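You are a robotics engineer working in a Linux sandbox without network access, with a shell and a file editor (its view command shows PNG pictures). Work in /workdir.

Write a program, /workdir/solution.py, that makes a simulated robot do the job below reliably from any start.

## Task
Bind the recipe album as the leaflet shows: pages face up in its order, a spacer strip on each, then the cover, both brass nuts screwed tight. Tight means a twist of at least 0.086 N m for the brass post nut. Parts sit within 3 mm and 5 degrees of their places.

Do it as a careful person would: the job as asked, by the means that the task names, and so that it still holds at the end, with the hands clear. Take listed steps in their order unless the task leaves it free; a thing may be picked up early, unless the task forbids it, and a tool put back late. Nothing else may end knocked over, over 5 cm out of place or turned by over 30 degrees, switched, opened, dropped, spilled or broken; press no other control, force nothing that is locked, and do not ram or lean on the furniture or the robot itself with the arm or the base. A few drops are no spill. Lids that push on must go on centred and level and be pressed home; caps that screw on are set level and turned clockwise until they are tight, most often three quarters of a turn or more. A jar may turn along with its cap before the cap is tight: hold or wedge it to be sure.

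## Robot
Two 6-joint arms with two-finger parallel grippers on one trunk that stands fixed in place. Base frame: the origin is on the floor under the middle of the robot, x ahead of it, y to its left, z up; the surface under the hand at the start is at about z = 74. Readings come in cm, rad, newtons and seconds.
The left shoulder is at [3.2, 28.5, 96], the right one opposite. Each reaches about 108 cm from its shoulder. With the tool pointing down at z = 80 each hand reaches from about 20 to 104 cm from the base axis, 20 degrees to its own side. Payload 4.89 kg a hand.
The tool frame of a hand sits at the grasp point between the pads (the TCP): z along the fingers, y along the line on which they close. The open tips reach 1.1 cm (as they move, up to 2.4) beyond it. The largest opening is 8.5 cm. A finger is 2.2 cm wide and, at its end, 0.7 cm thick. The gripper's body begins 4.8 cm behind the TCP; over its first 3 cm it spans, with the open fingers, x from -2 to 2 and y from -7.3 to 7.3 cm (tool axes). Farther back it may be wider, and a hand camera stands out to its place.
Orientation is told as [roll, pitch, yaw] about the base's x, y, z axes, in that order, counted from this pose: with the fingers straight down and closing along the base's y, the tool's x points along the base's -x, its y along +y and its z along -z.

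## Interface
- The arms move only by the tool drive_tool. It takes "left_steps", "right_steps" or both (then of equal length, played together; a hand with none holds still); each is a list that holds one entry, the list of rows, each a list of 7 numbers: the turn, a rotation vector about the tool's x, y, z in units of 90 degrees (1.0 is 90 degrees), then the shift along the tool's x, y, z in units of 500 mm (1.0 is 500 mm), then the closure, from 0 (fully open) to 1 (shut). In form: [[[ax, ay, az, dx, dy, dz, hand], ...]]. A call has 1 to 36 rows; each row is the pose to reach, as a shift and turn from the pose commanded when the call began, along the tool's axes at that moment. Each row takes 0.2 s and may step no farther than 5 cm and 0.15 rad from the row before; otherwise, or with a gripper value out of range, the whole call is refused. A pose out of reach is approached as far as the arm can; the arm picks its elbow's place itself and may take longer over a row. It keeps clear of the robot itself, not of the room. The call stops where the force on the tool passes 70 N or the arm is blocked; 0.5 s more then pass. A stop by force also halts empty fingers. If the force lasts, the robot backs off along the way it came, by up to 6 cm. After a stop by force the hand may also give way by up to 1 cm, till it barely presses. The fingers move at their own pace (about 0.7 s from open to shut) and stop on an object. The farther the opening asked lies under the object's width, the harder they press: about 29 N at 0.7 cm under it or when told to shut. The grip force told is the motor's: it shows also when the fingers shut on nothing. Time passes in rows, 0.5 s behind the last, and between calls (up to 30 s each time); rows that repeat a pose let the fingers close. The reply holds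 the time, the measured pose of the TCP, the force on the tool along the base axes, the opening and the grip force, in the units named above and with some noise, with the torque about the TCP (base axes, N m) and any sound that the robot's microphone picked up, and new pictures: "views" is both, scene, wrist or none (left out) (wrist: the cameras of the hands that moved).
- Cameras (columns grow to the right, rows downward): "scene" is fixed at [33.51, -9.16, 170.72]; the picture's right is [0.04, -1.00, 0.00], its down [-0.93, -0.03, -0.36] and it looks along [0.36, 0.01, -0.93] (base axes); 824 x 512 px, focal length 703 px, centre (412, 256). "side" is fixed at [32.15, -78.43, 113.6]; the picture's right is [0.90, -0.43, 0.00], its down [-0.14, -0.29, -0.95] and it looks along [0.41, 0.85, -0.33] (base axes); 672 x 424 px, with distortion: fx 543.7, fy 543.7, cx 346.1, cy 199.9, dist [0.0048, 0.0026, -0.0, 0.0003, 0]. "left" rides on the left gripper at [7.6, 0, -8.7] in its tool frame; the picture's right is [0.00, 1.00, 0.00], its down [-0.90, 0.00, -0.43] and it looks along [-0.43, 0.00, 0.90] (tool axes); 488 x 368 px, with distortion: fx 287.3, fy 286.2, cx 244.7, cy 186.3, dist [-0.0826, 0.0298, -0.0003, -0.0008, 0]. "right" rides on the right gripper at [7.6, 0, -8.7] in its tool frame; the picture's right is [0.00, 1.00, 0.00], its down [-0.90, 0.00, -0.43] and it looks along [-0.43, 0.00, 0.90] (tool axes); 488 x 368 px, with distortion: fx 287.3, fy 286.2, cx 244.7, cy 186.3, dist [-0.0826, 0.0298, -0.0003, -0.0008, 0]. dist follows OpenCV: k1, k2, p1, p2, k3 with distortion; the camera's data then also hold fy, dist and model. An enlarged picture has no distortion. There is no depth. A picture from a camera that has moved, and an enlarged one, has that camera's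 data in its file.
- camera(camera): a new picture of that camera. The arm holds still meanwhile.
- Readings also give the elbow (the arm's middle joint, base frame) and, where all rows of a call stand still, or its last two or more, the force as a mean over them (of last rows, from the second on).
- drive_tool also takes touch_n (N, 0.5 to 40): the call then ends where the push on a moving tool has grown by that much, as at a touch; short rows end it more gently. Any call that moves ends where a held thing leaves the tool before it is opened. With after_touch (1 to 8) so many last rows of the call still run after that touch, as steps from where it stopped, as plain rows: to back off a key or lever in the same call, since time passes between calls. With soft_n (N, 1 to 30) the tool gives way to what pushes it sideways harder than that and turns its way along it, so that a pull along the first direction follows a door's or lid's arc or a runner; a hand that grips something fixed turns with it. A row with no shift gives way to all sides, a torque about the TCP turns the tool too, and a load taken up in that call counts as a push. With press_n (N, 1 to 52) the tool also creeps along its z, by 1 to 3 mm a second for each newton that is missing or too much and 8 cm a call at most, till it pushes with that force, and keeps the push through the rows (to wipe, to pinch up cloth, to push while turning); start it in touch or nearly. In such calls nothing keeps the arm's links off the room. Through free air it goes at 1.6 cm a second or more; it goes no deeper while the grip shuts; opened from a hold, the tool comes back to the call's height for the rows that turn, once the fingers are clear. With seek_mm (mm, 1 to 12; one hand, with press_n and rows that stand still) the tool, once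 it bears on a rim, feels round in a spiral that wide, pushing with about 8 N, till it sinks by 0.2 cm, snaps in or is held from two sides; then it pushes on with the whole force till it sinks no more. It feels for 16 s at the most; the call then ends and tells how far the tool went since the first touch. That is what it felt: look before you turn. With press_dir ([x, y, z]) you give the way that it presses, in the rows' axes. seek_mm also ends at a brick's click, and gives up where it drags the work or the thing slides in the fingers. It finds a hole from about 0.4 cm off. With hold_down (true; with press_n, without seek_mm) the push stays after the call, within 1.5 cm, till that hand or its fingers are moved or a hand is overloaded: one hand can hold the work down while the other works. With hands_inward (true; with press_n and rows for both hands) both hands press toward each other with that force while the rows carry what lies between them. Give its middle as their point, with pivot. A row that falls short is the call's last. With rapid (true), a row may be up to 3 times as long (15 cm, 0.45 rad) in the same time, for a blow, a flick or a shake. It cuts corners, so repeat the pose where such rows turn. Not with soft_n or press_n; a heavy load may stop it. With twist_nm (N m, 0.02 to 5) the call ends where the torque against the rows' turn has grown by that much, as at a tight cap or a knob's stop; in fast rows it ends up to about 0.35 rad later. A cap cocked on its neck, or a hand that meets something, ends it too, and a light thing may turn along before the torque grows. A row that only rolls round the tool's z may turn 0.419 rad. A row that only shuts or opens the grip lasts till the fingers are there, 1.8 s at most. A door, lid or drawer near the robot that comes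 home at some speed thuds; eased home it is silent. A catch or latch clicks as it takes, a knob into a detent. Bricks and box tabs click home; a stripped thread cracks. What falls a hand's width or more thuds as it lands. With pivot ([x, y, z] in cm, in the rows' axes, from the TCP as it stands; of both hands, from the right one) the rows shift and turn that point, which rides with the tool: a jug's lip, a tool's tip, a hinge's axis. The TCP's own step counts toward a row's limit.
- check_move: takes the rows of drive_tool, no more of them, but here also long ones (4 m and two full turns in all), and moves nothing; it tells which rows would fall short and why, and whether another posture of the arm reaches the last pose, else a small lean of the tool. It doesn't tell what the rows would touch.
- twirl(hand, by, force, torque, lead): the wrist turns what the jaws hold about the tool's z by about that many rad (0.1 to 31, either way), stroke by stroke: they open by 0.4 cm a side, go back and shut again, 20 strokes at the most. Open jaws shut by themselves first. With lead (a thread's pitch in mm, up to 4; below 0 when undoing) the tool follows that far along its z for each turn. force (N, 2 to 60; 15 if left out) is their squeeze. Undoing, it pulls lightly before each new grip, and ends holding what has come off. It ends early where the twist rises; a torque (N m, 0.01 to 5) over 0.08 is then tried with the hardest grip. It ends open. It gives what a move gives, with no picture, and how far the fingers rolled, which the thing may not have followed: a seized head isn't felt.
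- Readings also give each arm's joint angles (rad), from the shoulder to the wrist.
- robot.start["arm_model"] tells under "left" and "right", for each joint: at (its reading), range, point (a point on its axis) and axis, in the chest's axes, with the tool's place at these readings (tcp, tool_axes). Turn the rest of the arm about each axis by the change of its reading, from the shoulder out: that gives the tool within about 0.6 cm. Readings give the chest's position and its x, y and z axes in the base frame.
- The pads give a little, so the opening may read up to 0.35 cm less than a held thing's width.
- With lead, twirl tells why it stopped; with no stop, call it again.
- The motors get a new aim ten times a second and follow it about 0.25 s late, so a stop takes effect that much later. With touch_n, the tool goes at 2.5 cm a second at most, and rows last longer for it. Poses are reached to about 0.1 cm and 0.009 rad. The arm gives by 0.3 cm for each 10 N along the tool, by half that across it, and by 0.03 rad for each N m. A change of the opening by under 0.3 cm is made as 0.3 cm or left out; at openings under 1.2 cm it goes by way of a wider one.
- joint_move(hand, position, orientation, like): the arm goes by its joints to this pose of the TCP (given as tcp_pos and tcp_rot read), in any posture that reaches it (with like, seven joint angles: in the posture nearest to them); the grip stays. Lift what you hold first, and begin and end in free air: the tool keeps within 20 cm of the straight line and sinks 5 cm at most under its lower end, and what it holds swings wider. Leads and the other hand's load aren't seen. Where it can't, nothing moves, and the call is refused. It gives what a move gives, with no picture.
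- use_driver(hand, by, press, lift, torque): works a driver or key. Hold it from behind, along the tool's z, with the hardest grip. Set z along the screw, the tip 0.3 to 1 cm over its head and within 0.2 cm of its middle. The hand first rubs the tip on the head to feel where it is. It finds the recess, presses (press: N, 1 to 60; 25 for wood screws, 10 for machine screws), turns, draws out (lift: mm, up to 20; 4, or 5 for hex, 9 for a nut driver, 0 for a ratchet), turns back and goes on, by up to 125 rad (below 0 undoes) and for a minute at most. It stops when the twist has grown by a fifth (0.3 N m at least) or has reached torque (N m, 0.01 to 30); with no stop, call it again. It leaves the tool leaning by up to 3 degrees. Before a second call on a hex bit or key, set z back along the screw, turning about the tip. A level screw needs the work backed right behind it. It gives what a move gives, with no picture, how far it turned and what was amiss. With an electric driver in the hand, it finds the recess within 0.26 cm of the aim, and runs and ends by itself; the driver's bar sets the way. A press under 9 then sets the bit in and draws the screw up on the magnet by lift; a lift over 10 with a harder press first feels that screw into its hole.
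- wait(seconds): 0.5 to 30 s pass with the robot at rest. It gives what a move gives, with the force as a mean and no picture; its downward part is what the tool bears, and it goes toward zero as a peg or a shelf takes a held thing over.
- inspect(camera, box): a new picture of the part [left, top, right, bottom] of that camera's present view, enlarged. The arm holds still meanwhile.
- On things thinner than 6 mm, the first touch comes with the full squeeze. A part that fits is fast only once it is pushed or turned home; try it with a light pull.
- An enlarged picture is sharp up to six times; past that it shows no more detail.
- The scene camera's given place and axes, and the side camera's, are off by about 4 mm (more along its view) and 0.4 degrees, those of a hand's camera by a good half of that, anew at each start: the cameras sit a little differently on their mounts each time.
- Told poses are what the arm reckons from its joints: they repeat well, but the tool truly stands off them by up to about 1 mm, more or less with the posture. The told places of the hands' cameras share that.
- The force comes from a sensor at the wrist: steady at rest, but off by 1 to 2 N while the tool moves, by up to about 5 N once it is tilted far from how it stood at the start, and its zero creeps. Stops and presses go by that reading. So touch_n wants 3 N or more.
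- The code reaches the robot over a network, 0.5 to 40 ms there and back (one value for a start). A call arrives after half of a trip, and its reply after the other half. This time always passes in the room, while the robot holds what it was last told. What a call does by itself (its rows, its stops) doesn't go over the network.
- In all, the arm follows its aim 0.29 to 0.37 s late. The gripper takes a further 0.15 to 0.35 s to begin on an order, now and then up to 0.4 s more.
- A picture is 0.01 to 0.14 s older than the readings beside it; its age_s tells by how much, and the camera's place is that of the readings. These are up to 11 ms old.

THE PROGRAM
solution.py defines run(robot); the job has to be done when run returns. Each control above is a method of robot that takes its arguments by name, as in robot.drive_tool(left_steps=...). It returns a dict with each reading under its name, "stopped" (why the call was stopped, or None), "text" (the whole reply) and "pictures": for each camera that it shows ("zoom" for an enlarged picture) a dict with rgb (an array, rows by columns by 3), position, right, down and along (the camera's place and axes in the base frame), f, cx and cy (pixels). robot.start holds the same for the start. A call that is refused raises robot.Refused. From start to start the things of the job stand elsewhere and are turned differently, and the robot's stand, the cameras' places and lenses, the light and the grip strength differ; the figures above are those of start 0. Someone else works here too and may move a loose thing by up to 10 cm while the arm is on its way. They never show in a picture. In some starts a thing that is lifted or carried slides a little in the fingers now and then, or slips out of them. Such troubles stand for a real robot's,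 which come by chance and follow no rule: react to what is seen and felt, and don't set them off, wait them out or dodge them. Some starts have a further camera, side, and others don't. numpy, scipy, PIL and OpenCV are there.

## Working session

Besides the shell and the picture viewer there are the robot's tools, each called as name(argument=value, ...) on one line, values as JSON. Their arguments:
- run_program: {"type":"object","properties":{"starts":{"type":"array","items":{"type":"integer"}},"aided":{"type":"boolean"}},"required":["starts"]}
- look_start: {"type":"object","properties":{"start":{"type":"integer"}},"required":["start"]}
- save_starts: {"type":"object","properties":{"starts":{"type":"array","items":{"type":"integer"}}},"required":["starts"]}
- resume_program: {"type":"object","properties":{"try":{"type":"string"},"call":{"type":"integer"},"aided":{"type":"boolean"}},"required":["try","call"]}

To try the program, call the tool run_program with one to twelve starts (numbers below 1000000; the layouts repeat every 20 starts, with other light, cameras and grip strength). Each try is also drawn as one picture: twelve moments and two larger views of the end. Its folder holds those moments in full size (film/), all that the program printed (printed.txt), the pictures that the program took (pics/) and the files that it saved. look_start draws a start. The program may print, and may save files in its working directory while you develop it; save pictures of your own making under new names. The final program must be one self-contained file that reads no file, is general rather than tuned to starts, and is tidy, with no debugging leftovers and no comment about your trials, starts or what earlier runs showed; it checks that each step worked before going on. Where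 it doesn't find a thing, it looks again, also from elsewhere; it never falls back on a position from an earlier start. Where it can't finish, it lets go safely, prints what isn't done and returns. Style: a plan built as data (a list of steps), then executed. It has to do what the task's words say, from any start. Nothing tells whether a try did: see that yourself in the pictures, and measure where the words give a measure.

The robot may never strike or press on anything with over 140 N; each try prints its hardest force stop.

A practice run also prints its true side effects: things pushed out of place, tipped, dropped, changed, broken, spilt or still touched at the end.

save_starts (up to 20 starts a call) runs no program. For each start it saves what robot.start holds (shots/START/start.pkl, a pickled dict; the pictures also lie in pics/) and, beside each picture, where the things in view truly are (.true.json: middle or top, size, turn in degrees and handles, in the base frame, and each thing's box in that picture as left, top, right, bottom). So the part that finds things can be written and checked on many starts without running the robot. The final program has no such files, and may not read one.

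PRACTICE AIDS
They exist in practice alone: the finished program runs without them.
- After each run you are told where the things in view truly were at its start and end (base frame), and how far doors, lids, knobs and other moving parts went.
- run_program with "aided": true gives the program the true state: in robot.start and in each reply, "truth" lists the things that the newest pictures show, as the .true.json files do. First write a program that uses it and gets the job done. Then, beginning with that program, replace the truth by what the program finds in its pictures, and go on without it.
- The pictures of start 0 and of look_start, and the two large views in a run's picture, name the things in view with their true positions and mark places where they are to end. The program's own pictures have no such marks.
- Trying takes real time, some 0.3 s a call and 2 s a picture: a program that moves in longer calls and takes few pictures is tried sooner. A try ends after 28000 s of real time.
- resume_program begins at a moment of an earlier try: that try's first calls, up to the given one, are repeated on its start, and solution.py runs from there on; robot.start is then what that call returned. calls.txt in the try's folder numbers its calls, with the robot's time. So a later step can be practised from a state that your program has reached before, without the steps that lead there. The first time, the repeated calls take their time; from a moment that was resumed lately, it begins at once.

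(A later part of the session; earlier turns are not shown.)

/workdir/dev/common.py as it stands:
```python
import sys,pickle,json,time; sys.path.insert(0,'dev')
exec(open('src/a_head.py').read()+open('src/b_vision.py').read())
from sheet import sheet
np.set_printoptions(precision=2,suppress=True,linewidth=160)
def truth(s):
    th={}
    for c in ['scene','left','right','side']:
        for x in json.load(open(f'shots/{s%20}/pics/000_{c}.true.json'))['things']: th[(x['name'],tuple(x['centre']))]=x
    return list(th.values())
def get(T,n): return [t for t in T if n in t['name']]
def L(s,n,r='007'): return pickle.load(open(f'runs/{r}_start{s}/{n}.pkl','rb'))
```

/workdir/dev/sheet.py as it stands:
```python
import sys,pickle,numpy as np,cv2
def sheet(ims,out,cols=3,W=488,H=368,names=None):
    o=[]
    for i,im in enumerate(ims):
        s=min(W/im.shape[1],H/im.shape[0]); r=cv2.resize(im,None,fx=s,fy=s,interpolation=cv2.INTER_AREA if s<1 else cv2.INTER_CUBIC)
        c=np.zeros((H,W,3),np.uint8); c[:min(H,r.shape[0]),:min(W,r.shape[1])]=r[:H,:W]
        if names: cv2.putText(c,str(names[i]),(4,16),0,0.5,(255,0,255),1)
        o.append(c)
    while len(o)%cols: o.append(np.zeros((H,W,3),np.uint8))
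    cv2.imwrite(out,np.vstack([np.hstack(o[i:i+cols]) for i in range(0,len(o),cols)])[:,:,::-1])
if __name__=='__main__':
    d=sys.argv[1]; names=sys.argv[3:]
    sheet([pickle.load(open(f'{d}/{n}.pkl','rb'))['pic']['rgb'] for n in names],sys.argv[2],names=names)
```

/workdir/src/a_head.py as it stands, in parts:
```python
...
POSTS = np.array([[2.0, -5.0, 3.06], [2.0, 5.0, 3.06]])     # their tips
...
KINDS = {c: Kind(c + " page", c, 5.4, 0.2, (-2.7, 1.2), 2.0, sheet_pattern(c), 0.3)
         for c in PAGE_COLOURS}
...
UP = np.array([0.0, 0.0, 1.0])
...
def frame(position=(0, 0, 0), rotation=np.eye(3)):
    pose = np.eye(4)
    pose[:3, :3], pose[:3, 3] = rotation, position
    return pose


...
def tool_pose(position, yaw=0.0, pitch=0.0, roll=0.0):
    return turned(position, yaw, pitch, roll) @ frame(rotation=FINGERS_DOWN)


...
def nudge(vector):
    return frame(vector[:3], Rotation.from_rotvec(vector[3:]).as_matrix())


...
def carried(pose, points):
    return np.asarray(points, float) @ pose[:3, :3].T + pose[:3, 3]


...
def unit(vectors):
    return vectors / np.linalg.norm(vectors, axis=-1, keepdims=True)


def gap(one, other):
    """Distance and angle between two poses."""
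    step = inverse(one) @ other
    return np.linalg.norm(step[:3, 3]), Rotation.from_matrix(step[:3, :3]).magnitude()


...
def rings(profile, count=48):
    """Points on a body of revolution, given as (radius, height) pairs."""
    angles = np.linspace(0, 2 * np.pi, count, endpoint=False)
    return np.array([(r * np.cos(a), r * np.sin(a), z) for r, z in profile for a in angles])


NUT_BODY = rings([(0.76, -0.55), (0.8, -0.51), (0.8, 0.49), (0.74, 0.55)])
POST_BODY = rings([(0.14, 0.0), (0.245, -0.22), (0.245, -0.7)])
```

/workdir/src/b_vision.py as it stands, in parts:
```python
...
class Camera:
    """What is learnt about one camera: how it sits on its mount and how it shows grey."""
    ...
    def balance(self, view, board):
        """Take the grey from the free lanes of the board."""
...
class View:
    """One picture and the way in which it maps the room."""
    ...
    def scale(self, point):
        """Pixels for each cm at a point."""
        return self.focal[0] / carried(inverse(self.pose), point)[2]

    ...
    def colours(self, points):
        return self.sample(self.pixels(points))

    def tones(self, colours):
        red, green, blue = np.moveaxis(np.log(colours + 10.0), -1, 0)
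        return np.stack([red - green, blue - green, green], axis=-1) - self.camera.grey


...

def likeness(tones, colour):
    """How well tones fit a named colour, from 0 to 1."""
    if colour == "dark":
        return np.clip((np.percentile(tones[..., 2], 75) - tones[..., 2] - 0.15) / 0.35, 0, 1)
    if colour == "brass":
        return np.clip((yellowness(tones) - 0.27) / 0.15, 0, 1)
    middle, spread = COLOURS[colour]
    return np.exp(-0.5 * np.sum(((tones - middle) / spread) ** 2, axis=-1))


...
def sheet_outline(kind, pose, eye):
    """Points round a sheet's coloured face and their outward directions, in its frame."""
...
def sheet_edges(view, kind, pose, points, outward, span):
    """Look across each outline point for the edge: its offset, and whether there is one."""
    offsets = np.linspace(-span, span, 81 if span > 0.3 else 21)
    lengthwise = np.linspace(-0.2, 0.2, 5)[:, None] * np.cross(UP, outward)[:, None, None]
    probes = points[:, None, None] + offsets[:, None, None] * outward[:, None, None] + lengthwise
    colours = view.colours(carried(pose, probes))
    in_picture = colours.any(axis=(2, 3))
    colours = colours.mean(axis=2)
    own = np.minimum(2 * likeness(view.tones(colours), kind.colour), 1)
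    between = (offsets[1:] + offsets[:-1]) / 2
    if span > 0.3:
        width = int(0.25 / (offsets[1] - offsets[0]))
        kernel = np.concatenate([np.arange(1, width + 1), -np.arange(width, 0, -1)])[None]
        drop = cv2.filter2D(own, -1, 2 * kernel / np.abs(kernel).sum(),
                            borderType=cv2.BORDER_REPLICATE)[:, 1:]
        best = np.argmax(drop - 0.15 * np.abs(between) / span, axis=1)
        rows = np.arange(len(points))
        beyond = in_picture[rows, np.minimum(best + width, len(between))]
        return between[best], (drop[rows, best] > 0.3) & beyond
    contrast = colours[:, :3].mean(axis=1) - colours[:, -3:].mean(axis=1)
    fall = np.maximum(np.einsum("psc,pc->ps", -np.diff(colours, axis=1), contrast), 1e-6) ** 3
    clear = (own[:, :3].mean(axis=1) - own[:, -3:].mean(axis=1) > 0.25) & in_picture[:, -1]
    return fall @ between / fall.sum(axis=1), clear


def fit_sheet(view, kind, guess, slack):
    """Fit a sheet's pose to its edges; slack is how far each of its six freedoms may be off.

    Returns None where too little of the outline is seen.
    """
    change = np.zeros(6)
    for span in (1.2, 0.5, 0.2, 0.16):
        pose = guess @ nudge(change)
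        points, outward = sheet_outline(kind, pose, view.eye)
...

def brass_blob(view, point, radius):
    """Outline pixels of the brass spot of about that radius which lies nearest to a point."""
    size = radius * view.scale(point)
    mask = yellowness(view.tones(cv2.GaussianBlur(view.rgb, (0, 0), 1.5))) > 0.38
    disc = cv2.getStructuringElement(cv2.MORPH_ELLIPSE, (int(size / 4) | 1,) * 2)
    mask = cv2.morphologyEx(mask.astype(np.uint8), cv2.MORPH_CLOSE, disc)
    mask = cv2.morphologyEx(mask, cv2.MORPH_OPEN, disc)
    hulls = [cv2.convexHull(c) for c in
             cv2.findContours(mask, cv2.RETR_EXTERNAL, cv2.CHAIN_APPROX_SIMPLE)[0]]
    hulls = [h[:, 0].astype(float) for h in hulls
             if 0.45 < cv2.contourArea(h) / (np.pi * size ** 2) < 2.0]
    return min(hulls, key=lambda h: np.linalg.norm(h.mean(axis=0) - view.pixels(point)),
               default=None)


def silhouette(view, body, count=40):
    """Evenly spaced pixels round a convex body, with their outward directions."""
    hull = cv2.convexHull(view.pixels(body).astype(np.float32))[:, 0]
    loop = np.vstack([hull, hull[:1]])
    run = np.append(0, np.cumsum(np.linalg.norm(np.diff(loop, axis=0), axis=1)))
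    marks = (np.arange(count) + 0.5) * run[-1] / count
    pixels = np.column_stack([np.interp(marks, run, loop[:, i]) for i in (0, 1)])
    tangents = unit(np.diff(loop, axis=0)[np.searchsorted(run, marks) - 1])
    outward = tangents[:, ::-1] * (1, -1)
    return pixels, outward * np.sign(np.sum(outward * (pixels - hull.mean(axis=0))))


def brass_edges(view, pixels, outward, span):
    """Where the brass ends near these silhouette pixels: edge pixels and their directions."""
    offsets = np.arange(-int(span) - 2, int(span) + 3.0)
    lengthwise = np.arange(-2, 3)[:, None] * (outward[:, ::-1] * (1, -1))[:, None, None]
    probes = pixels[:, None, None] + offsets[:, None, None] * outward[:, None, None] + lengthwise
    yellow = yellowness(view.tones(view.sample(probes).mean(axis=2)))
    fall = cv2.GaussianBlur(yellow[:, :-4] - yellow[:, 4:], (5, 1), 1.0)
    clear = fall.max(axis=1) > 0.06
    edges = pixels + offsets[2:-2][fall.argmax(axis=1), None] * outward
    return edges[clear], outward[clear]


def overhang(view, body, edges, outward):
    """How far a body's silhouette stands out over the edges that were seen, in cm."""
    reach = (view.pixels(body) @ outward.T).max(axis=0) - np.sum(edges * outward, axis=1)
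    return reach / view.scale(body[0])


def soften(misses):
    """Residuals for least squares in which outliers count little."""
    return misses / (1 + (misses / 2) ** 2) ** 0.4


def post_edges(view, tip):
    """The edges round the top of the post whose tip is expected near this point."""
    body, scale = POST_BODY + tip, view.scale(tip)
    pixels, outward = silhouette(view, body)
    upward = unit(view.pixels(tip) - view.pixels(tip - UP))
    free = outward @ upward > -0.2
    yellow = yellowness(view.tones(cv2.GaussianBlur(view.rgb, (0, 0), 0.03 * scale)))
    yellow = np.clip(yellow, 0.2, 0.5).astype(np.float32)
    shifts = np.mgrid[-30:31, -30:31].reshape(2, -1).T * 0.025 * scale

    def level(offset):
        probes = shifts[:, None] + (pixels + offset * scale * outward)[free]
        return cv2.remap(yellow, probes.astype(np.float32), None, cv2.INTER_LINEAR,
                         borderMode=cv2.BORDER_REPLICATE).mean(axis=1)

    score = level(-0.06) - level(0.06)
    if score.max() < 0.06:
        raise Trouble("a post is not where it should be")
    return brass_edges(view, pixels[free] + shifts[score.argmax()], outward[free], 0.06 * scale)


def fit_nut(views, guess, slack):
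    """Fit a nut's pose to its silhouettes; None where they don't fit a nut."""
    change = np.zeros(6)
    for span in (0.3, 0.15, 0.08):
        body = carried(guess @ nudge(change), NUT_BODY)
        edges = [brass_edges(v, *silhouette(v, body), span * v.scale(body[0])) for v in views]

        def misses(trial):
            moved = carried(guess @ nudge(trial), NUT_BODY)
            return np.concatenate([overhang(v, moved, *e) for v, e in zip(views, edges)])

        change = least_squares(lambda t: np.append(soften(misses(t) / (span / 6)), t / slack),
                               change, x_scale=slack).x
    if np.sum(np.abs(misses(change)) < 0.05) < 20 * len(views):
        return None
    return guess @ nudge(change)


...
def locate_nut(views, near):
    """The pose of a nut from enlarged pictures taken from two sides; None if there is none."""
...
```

View /workdir/dev/a1.png

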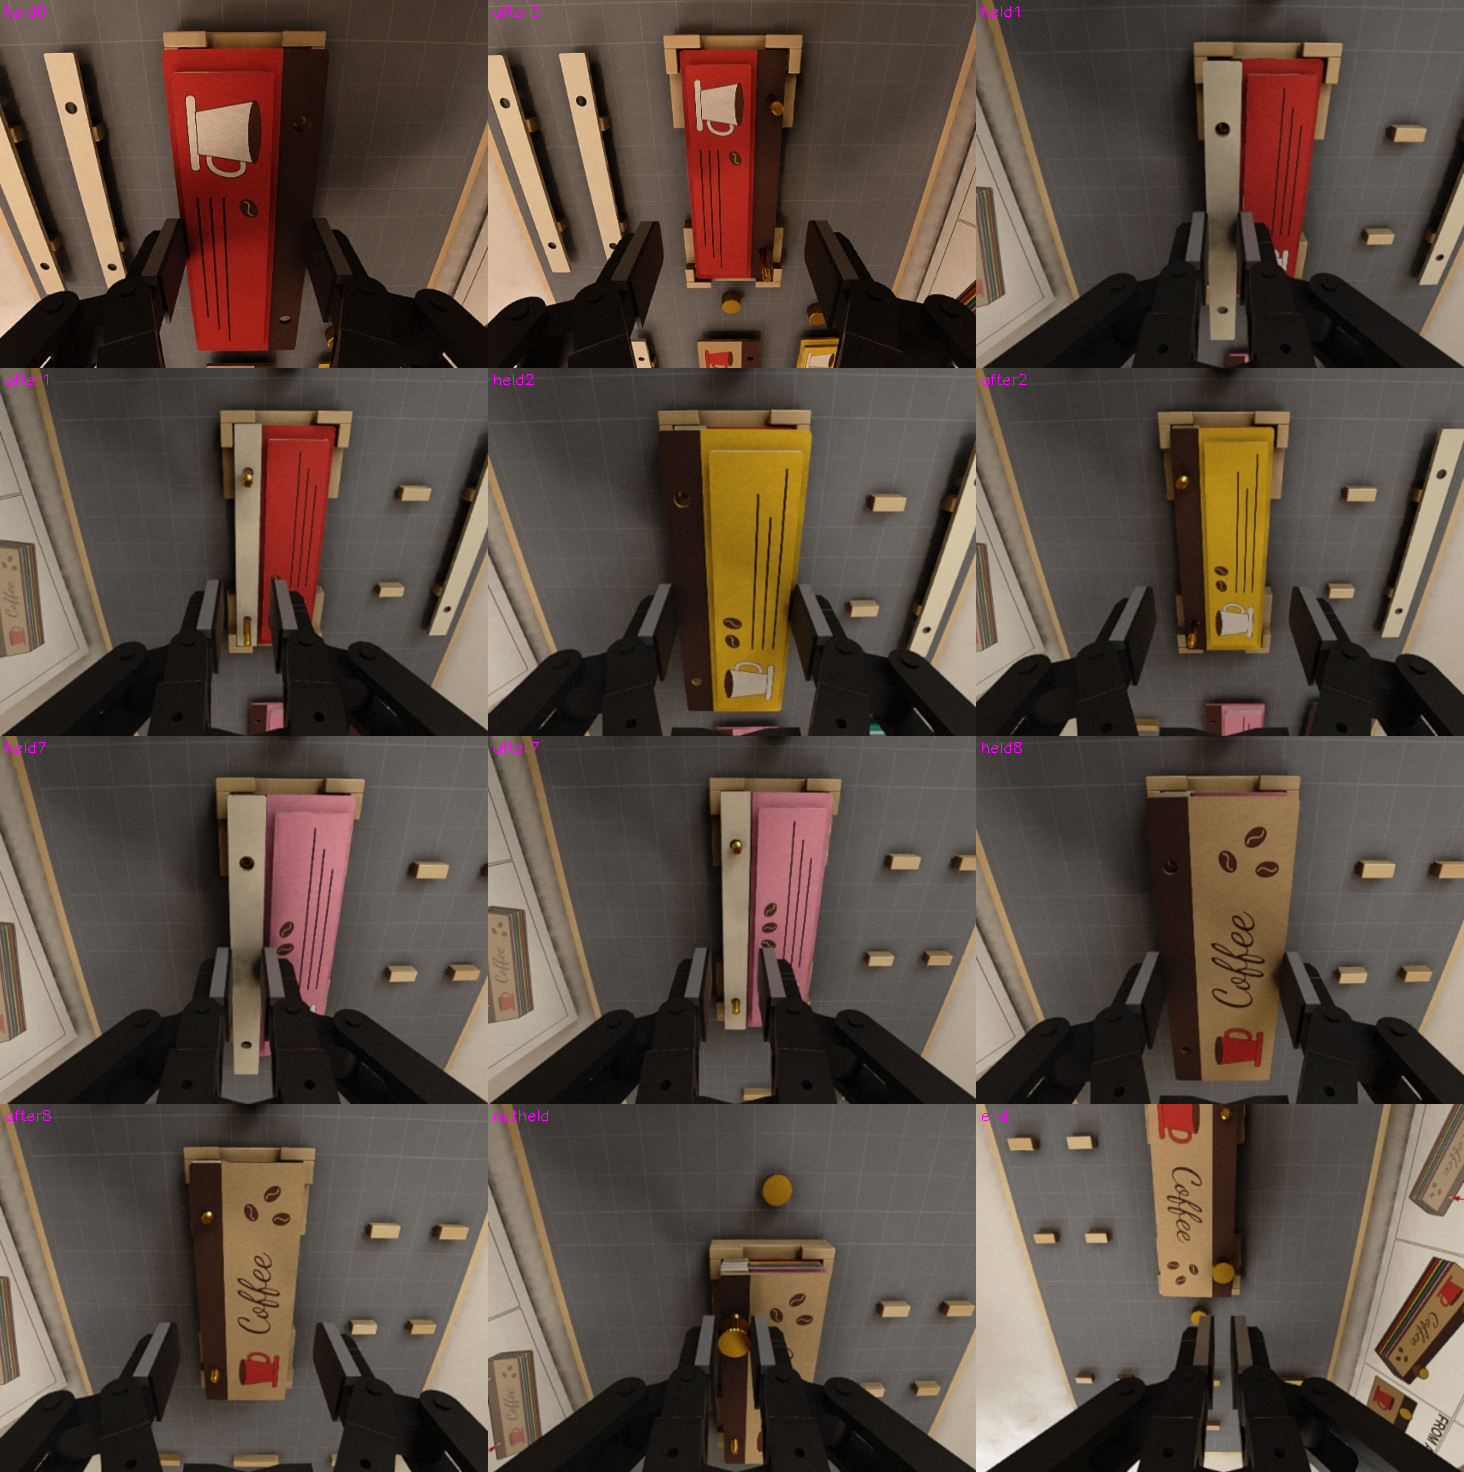

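```bash
cd /workdir && python3 - <<'E'
s=open('src/b_vision.py').read()
a=s.index('def fit_sheet'); b=s.index('def brass_blob')
new='''def soften(misses):
    """Residuals for least squares in which outliers count little."""
    return misses / (1 + (misses / 2) ** 2) ** 0.4


def best_fit(misses, start, slack, noise):
    """The parameters that make the misses small and themselves stay within about slack."""
    return least_squares(lambda trial: np.append(soften(misses(trial) / noise), trial / slack),
                         start, x_scale=slack).x


def fit_sheet(view, kind, guess, slack):
    """Fit a sheet's pose to its edges; slack is how far each of its six freedoms may be off.

    Returns None where too little of the outline is seen.
    """
    change = np.zeros(6)
    for span in (1.2, 0.5, 0.2, 0.16):
        pose = guess @ nudge(change)
        points, outward = sheet_outline(kind, pose, view.eye)
        offsets, clear = sheet_edges(view, kind, pose, points, outward, span)
        edges, beside = (view.pixels(carried(pose, points + offsets[:, None] * outward + aside))
                         for aside in (0, 0.1 * np.cross(UP, outward)))
        across = unit(square_to(beside - edges)) / view.scale(pose[:3, 3])

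        def misses(trial):
            pixels = view.pixels(carried(guess @ nudge(trial), points))
            return np.sum((pixels - edges) * across, axis=1)[clear]

        change = best_fit(misses, change, slack, span / 10)
    good = outward[clear][np.abs(misses(change)) < 0.07]
    if len(good) < len(points) / 2 or np.count_nonzero(good[:, 1]) < 3:
        return None
    return guess @ nudge(change)


'''
s=s[:a]+new+s[b:]
a=s.index('def soften',s.index('def overhang')); b=s.index('def post_edges')
s=s[:a]+s[b:]
s=s.replace("outward = tangents[:, ::-1] * (1, -1)","outward = square_to(tangents)").replace("(outward[:, ::-1] * (1, -1))[:, None, None]","square_to(outward)[:, None, None]")
s=s.replace('''        change = least_squares(lambda t: np.append(soften(misses(t) / (span / 6)), t / slack),
                               change, x_scale=slack).x
''','''        change = best_fit(misses, change, slack, span / 6)
''')
open('src/b_vision.py','w').write(s)
s=open('src/a_head.py').read()
s=s.replace('''def gap(one''','''def square_to(directions):
    return directions[..., ::-1] * (1, -1)


def gap(one''')
open('src/a_head.py','w').write(s)
E
cat > dev/t2.py <<'E'
exec(open('dev/common.py').read())
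def draw(v,kind,pose,k=2):
    im=cv2.resize(v.rgb.astype(np.uint8),None,fx=k,fy=k,interpolation=cv2.INTER_CUBIC)
    if pose is None: return im
    pts,out=sheet_outline(kind,pose,v.eye); off,cl=sheet_edges(v,kind,pose,pts,out,0.16)
    for p,c in zip(v.pixels(carried(pose,pts+off[:,None]*out)),cl): cv2.circle(im,tuple(((p+.5)*k-.5).round().astype(int).tolist()),2,(0,255,0) if c else (255,0,255),-1)
    for y in (-5,5):
        for p in v.pixels(carried(pose,rings([(0.3,0)],16)+(kind.holes,y,0))): cv2.circle(im,tuple(((p+.5)*k-.5).round().astype(int).tolist()),0,(0,255,255),-1)
    return im
def tcp(r,h): return tool_pose(r[h+'_tcp_pos'],*r[h+'_tcp_rot'][::-1])
if __name__=='__main__':
    T=truth(1); B=frame(get(T,'board')[0]['centre']); B[2,3]=75.1
    cams={h:Camera(None,h) for h in ('left','right')}
    cams['left'].balance(View(L(1,'after0','004')['pic'],cams['left']),B); cams['right'].balance(View(L(1,'after2','004')['pic'],cams['right']),B)
    ims=[]
    for i,k in enumerate('red strip yellow strip teal strip pink strip cover'.split()):
        h='left' if k in('red','teal','pink') else 'right'; d=L(1,f'held{i}','004'); v=View(d['pic'],cams[h]); kind=KINDS[k]
        P=tcp(d['read'],h); g=frame(P[:3,3]-[0,0,(2.42 if k=='strip' else 2.04)-0.2-kind.thick])
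        t0=time.time()
        for sl in ([0.3,1,0.01,0.001,0.001,0.05],[0.3,1,0.3,0.1,0.02,0.05]):
            f=fit_sheet(v,kind,g,np.array(sl))
            print(k,h,None if f is None else (f[:3,3]-g[:3,3],Rotation.from_matrix(f[:3,:3]).as_rotvec()*100),end=' ')
        print('%.2f'%(time.time()-t0))
        ims.append(draw(v,kind,f)[:,250:730])
    sheet(ims,'dev/a1.png',5,400,613)
E
python3 dev/t2.py
```

```text
red left None red left (array([0.03, 0.2 , 0.38]), array([ 0.14, -0.04,  0.2 ])) 0.04
strip right (array([-0.02,  0.17, -0.  ]), array([ 0.01, -0.  ,  0.05])) strip right (array([-0.02,  0.18, -0.23]), array([-0.83,  0.12,  0.04])) 0.04
yellow right (array([-0.01,  0.17, -0.  ]), array([ 0.01, -0.01, -0.05])) yellow right (array([ 0.02,  0.17, -0.34]), array([-1.07,  0.36, -0.22])) 0.04
strip right (array([-0.01,  0.12, -0.  ]), array([ 0.01, -0.  ,  0.15])) strip right (array([-0.01,  0.12, -0.15]), array([-0.55,  0.03,  0.23])) 0.04
teal left (array([0.03, 0.27, 0.01]), array([-0.  ,  0.01,  1.15])) teal left (array([0.05, 0.25, 0.33]), array([-0.49, -0.43,  0.19])) 0.05
strip right (array([-0.02,  0.09, -0.  ]), array([ 0.  , -0.  ,  0.15])) strip right (array([-0.02,  0.09, -0.15]), array([-1.24,  0.22,  0.18])) 0.04
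pink left None pink left (array([-0.05,  0.22, -0.1 ]), array([-6.68, -0.78,  1.16])) 0.06
strip right (array([-0.01,  0.07, -0.01]), array([ 0.  , -0.  ,  0.25])) strip right (array([-0.01,  0.07, -0.28]), array([-2.11,  0.05,  0.2 ])) 0.04
cover right (array([-0.03, -0.5 , -0.  ]), array([-0.  , -0.01, -0.02])) cover right (array([-0.  ,  0.12, -0.27]), array([ 0.15,  0.28, -0.  ])) 0.05
```

View /workdir/dev/a1.png

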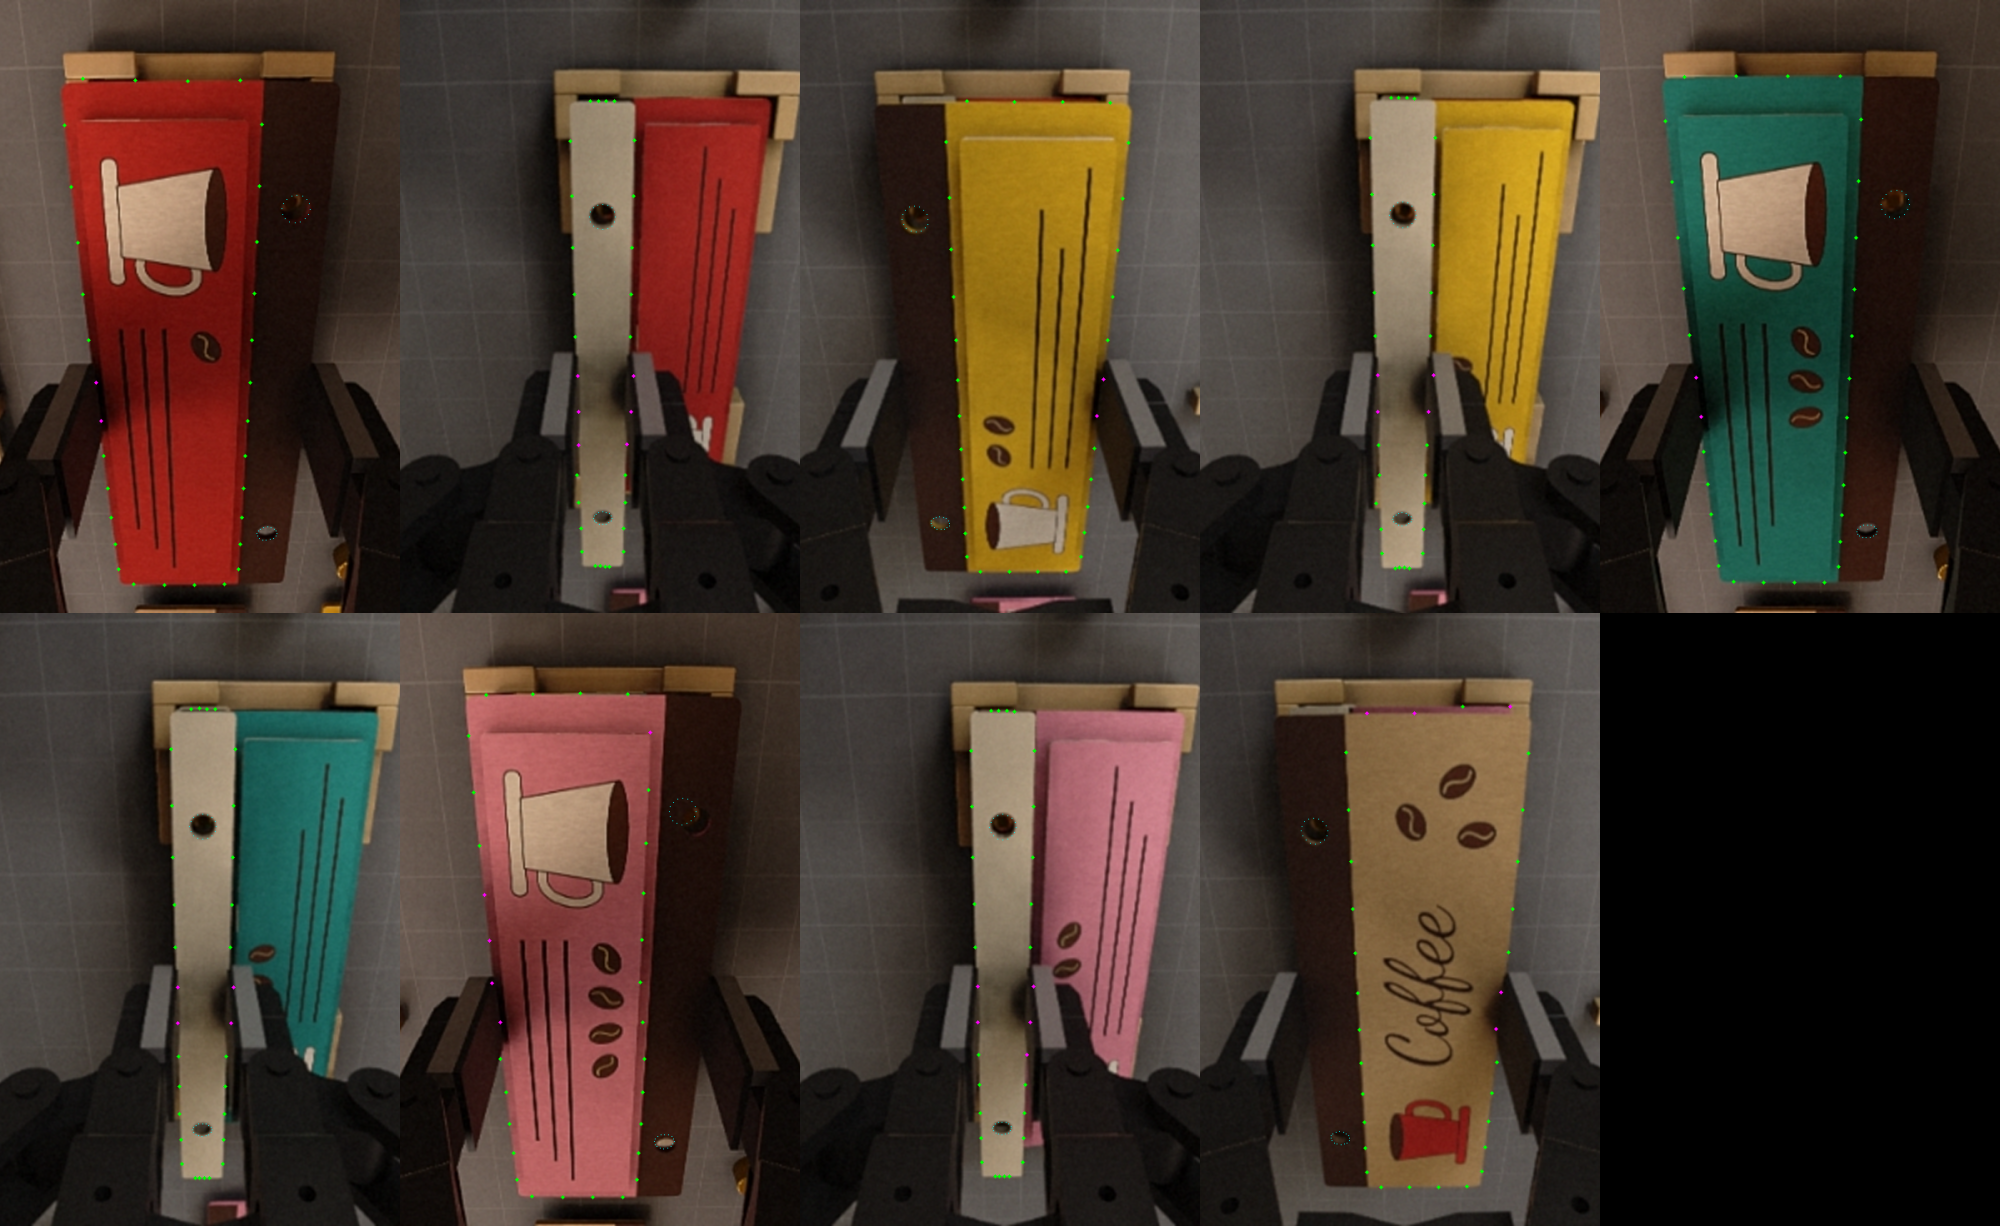

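```bash
cd /workdir && python3 - <<'E'
s=open('src/b_vision.py').read()
s=s.replace('''def likeness(tones, colour):
    """How well tones fit a named colour, from 0 to 1."""''','''def likeness(tones, colour, as_seen=None):
    """How well tones fit a named colour, from 0 to 1; as_seen is its tone in this picture."""''')
s=s.replace('''    middle, spread = COLOURS[colour]
    return np.exp(-0.5 * np.sum(((tones - middle) / spread) ** 2, axis=-1))''','''    usual, spread = COLOURS[colour]
    off = (tones - (usual if as_seen is None else as_seen)) / spread
    return np.exp(-0.5 * np.sum(off ** 2, axis=-1))''')
s=s.replace('''    own = np.minimum(2 * likeness(view.tones(colours), kind.colour), 1)
''','''    face = np.median(view.tones(view.colours(carried(pose, points - 0.7 * outward))), axis=0)
    own = np.minimum(2 * likeness(view.tones(colours), kind.colour, face), 1)
''')
open('src/b_vision.py','w').write(s)
E
cat >> dev/t2.py <<'E'
    for i,k in enumerate('red strip yellow strip teal strip pink strip cover'.split()):
        h='left' if k in('red','teal','pink') else 'right'; d=L(1,f'held{i}','004'); v=View(d['pic'],cams[h]); kind=KINDS[k]
        P=tcp(d['read'],h); g=frame(P[:3,3]-[0,0,1.8]); pts,out=sheet_outline(kind,g,v.eye)
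        t=v.tones(v.colours(carried(g,pts-0.7*out))); print(k,np.median(t,0),t.std(0),COLOURS[kind.colour][0],cams[h].grey)
E
python3 dev/t2.py
```

```text
red left None red left (array([0.03, 0.2 , 0.38]), array([ 0.14, -0.05,  0.2 ])) 0.05
strip right (array([-0.02,  0.17, -0.  ]), array([ 0.01, -0.  ,  0.05])) strip right (array([-0.02,  0.18, -0.24]), array([-0.71,  0.11,  0.05])) 0.04
yellow right (array([-0.01,  0.17, -0.01]), array([ 0.  , -0.01, -0.08])) yellow right (array([ 0.02,  0.17, -0.34]), array([-1.07,  0.34, -0.22])) 0.04
strip right (array([-0.01,  0.12, -0.  ]), array([ 0.01, -0.  ,  0.15])) strip right (array([-0.01,  0.12, -0.17]), array([-0.41,  0.03,  0.24])) 0.04
teal left (array([0.09, 0.26, 0.  ]), array([0.  , 0.01, 0.25])) teal left (array([0.05, 0.26, 0.33]), array([-0.49, -0.41,  0.19])) 0.04
strip right (array([-0.02,  0.09, -0.  ]), array([ 0.  , -0.  ,  0.16])) strip right (array([-0.02,  0.09, -0.16]), array([-1.11,  0.18,  0.18])) 0.04
pink left None pink left (array([0.07, 0.17, 0.32]), array([-0.53, -0.08, -0.53])) 0.06
strip right (array([-0.02,  0.07, -0.01]), array([ 0.  , -0.  ,  0.28])) strip right (array([-0.01,  0.07, -0.28]), array([-2.08,  0.02,  0.22])) 0.04
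cover right None cover right (array([-0.  ,  0.12, -0.27]), array([ 0.15,  0.28, -0.  ])) 0.05
red [ 1.24 -0.13 -0.77] [0.33 0.07 0.55] (1.15, -0.12, -0.65) [ 0.15 -0.12  4.42]
strip [ 0.05 -0.14  0.58] [0.02 0.04 0.22] (0.05, -0.11, 0.88) [ 0.06 -0.05  4.36]
yellow [ 0.21 -1.37  0.48] [0.03 0.24 0.16] (0.23, -1.35, 0.45) [ 0.06 -0.05  4.36]
strip [ 0.06 -0.13  0.71] [0.01 0.03 0.2 ] (0.05, -0.11, 0.88) [ 0.06 -0.05  4.36]
teal [-1.09 -0.05  0.13] [0.49 0.07 0.45] (-1.0, -0.04, 0.28) [ 0.15 -0.12  4.42]
strip [ 0.06 -0.14  0.67] [0.01 0.03 0.19] (0.05, -0.11, 0.88) [ 0.06 -0.05  4.36]
pink [0.44 0.11 0.18] [0.13 0.13 0.48] (0.41, 0.09, 0.33) [ 0.15 -0.12  4.42]
strip [ 0.05 -0.13  0.55] [0.03 0.08 0.4 ] (0.05, -0.11, 0.88) [ 0.06 -0.05  4.36]
cover [ 0.18 -0.36  0.34] [0.23 0.07 0.27] (0.2, -0.35, 0.38) [ 0.06 -0.05  4.36]
```

```bash
cd /workdir && cat > dev/t3.py <<'E'
exec(open('dev/common.py').read())
ims=[];names=[]
for s in [0,2,5,15,18,19]:
    T=truth(s); B=frame(get(T,'board')[0]['centre']); B[2,3]=75.1
    A=frame(B[:3,3]+[1,0,1.44])
    for h in ('right','left'):
        cam=Camera(None,h); cam.balance(View(L(s,h+'_alb2')['pic'],cam),B)
        for j in (0,1):
            v=View(L(s,f'{h}_post{j}')['pic'],cam); tip=carried(A,POSTS[j]); im=v.rgb.astype(np.uint8).copy()
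            try:
                e,o=post_edges(v,tip)
                m=lambda t: overhang(v,POST_BODY+tip+np.append(t,0),e,o)
                t=best_fit(m,np.zeros(2),np.ones(2),0.02)
                print(s,h,j,len(e),t,'mean %.3f sd %.3f'%(np.median(m(t)),m(t).std()))
                for p in e: cv2.circle(im,tuple(p.round().astype(int).tolist()),1,(0,255,0),-1)
                for p in silhouette(v,POST_BODY+tip+np.append(t,0),80)[0]: cv2.circle(im,tuple(p.round().astype(int).tolist()),0,(0,0,255),-1)
                c=v.pixels(tip+np.append(t,-.3))
            except Trouble as ex: print(s,h,j,ex); c=v.pixels(tip)
            c=np.clip(c,90,[398,278]).astype(int); ims.append(im[c[1]-90:c[1]+90,c[0]-90:c[0]+90]); names.append(f'{s}{h}{j}')
sheet(ims,'dev/a1.png',6,300,300,names)
E
python3 dev/t3.py
```

```text
0 right 0 26 [0.27 0.55] mean -0.005 sd 0.007
0 right 1 28 [0.26 0.45] mean -0.014 sd 0.014
0 left 0 28 [-0.18  0.06] mean -0.014 sd 0.015
0 left 1 25 [-0.11 -0.09] mean -0.005 sd 0.008
2 right 0 25 [ 0.03 -0.08] mean -0.006 sd 0.007
2 right 1 28 [ 0.01 -0.12] mean -0.016 sd 0.013
2 left 0 28 [-0.02 -0.04] mean -0.017 sd 0.017
2 left 1 25 [-0.04  0.2 ] mean -0.011 sd 0.014
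5 right 0 25 [-0.02  0.07] mean -0.007 sd 0.008
5 right 1 28 [-0.1  0.1] mean -0.006 sd 0.010
5 left 0 28 [ 0.11 -0.03] mean -0.012 sd 0.018
5 left 1 25 [0.14 0.01] mean -0.008 sd 0.011
15 right 0 25 [ 0.03 -0.09] mean -0.008 sd 0.010
15 right 1 28 [0.03 0.16] mean -0.013 sd 0.011
15 left 0 28 [ 0.02 -0.1 ] mean -0.001 sd 0.012
15 left 1 25 [0.04 0.01] mean -0.004 sd 0.016
18 right 0 25 [0.31 0.1 ] mean -0.004 sd 0.007
18 right 1 28 [0.3  0.01] mean -0.007 sd 0.013
18 left 0 28 [ 0.12 -0.02] mean -0.014 sd 0.017
18 left 1 25 [ 0.14 -0.08] mean -0.004 sd 0.009
19 right 0 25 [ 0.12 -0.15] mean -0.001 sd 0.005
19 right 1 28 [ 0.08 -0.45] mean -0.007 sd 0.013
19 left 0 28 [-0.03 -0.  ] mean -0.014 sd 0.017
19 left 1 25 [ 0.02 -0.01] mean -0.007 sd 0.009
```

View /workdir/dev/a1.png

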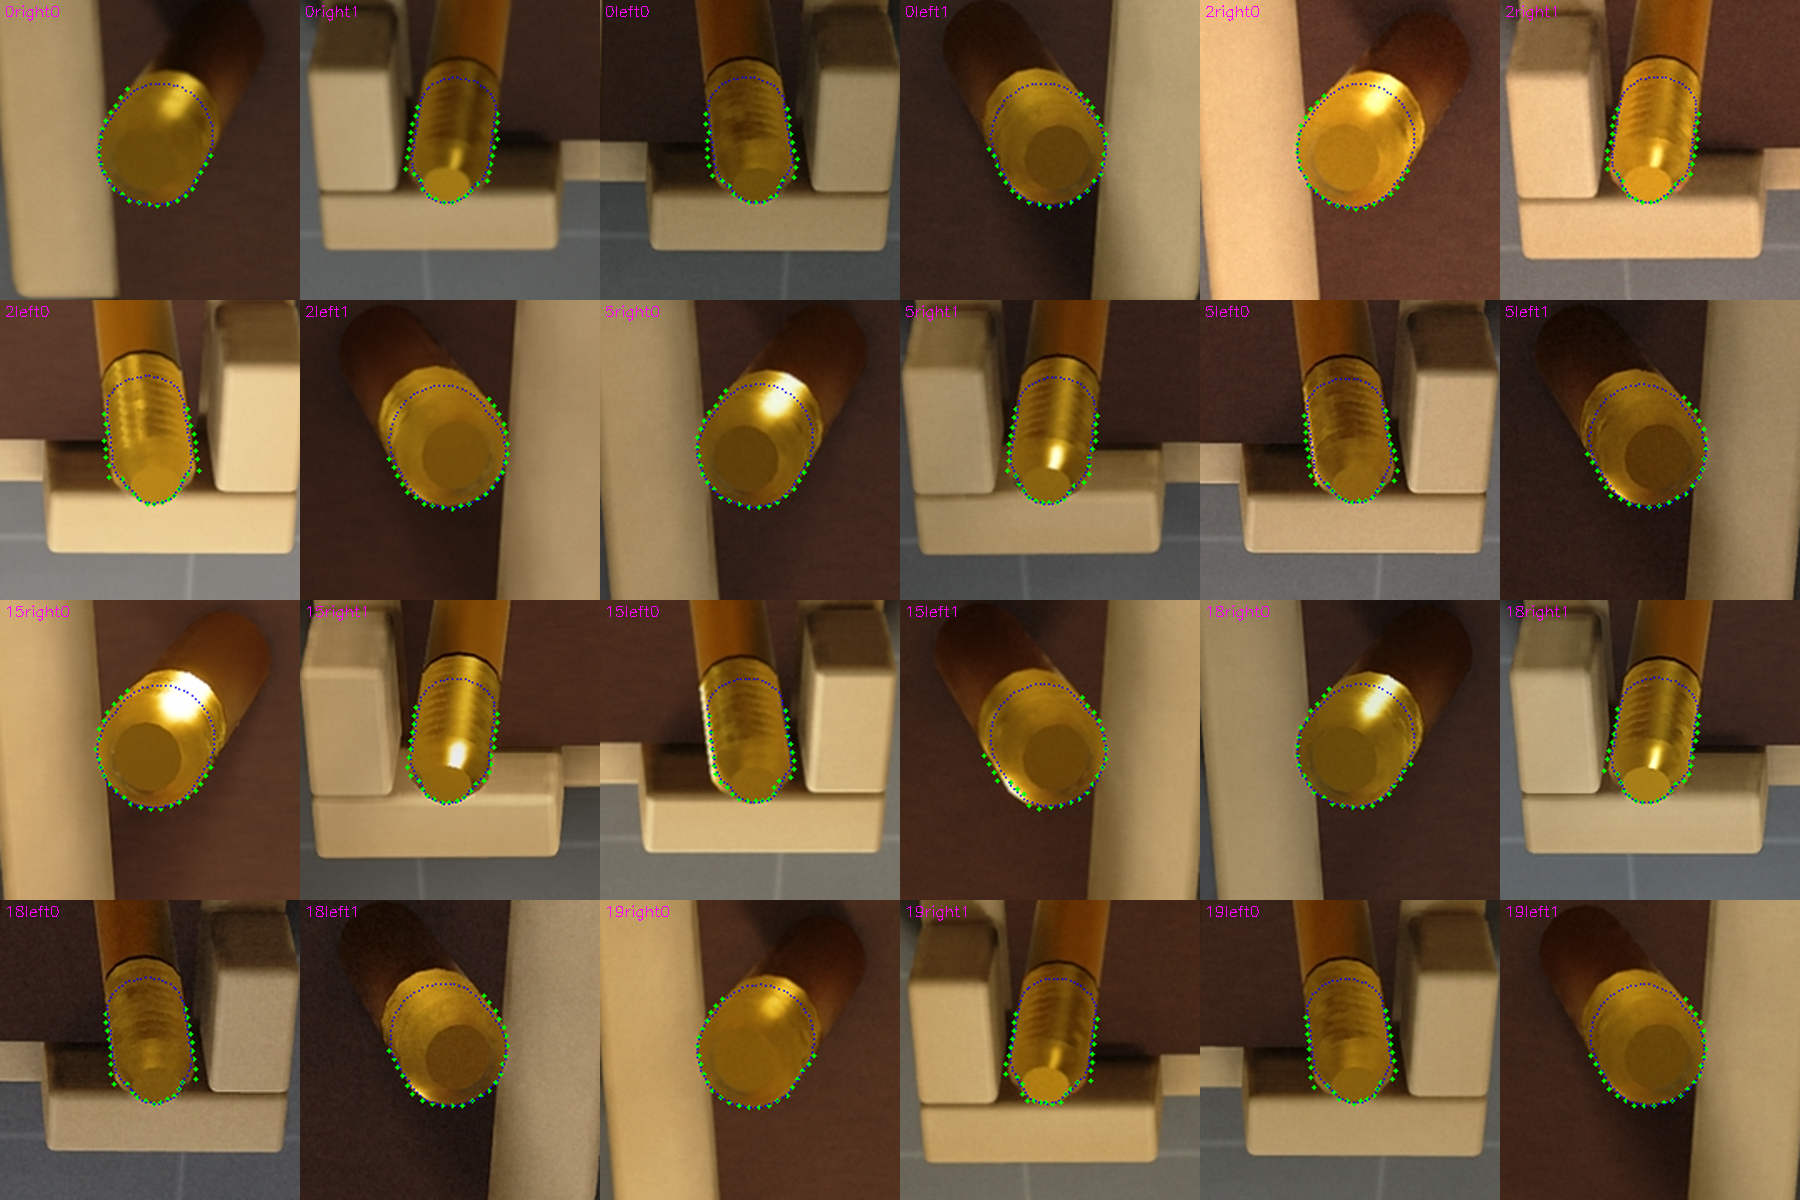

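```bash
cd /workdir && sed -i 's/POST_BODY = rings(.*/POST_BODY = rings([(0.14, 0.0), (0.255, -0.22), (0.255, -0.7)])/' src/a_head.py && cat > dev/t4.py <<'E'
exec(open('dev/common.py').read())
ims=[];names=[]
for s in [0,2,5,15,18,19]:
    T=truth(s); B=frame(get(T,'board')[0]['centre']); B[2,3]=75.1
    nuts=get(L(s,'scene')['read']['truth'],'nut')
    for i,t in enumerate(nuts):
        c=np.array(t['centre']); h='left' if c[1]>0 else 'right'
        cam=Camera(None,h); cam.balance(View(L(s,h+'_alb2')['pic'],cam),B)
        vs=[View(L(s,f'nut{i}_{j}z')['pic'],cam) for j in (0,1)]
        t0=time.time(); n=locate_nut(vs,c)
        print(s,i,c,t['tilt'],t['yaw'],None if n is None else (n[:3,3]-c,n[:3,2],np.degrees(np.arccos(n[2,2])).round()),'%.2f'%(time.time()-t0))
        for v in vs:
            im=v.rgb.astype(np.uint8).copy()
            if n is not None:
                for p in silhouette(v,carried(n,NUT_BODY),60)[0]: cv2.circle(im,tuple(p.round().astype(int).tolist()),1,(0,255,0),-1)
            p=np.clip(v.pixels(c),90,[398,278]).astype(int); ims.append(im[p[1]-90:p[1]+90,p[0]-90:p[0]+90]); names.append(f'{s} {i}')
sheet(ims,'dev/a1.png',8,200,200,names)
E
python3 dev/t4.py
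```

```text
0 0 [ 75.  -14.4  75.6] 0 31.0 (array([ 0.43, -0.15, -0.03]), array([-0.07,  0.01,  1.  ]), np.float64(4.0)) 0.10
0 1 [76.9 -3.2 75.6] 0 61.0 (array([ 0.44, -0.16, -0.05]), array([-0.52,  0.43,  0.73]), np.float64(43.0)) 0.11
2 0 [71.3  2.  75.6] 0 -8.0 (array([-0.25, -0.03,  0.36]), array([-0.02,  0.01,  1.  ]), np.float64(1.0)) 0.44
2 1 [80.6  1.7 74.5] 180 -114.0 (array([-0.28, -0.05,  0.37]), array([ 0.04,  0.01, -1.  ]), np.float64(178.0)) 0.10
5 0 [75.5 -6.8 75.6] 0 -91.0 (array([-0.1 , -0.09,  0.06]), array([-0.05,  0.02,  1.  ]), np.float64(3.0)) 0.08
5 1 [79.7  0.  74.5] 0 -130.0 (array([-0.18, -0.06,  0.18]), array([0.05, 0.02, 1.  ]), np.float64(3.0)) 0.22
15 0 [79.6 13.5 74.8] 90 -99.0 (array([-0.12, -0.03,  0.16]), array([ 0.98, -0.19,  0.01]), np.float64(89.0)) 0.07
15 1 [69.6  2.8 75.6] 0 -6.0 (array([-0.07, -0.03,  0.23]), array([-0.06, -0.  ,  1.  ]), np.float64(3.0)) 0.09
18 0 [90.9 12.9 74.8] 154 -10.0 (array([0.1 , 0.2 , 0.02]), array([ 0.35,  0.2 , -0.92]), np.float64(156.0)) 0.14
18 1 [87.8 -9.9 75.6] 0 -172.0 (array([ 0.21, -0.18, -0.04]), array([-0.55, -0.38,  0.74]), np.float64(42.0)) 0.10
19 0 [91.8 30.1 74.8] 90 48.0 (array([-0.05,  0.05, -0.05]), array([-0.73,  0.69,  0.01]), np.float64(90.0)) 0.11
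19 1 [81.5  1.9 75.6] 0 150.0 (array([-0.09,  0.02,  0.07]), array([-0.53, -0.43,  0.73]), np.float64(43.0)) 0.09
```

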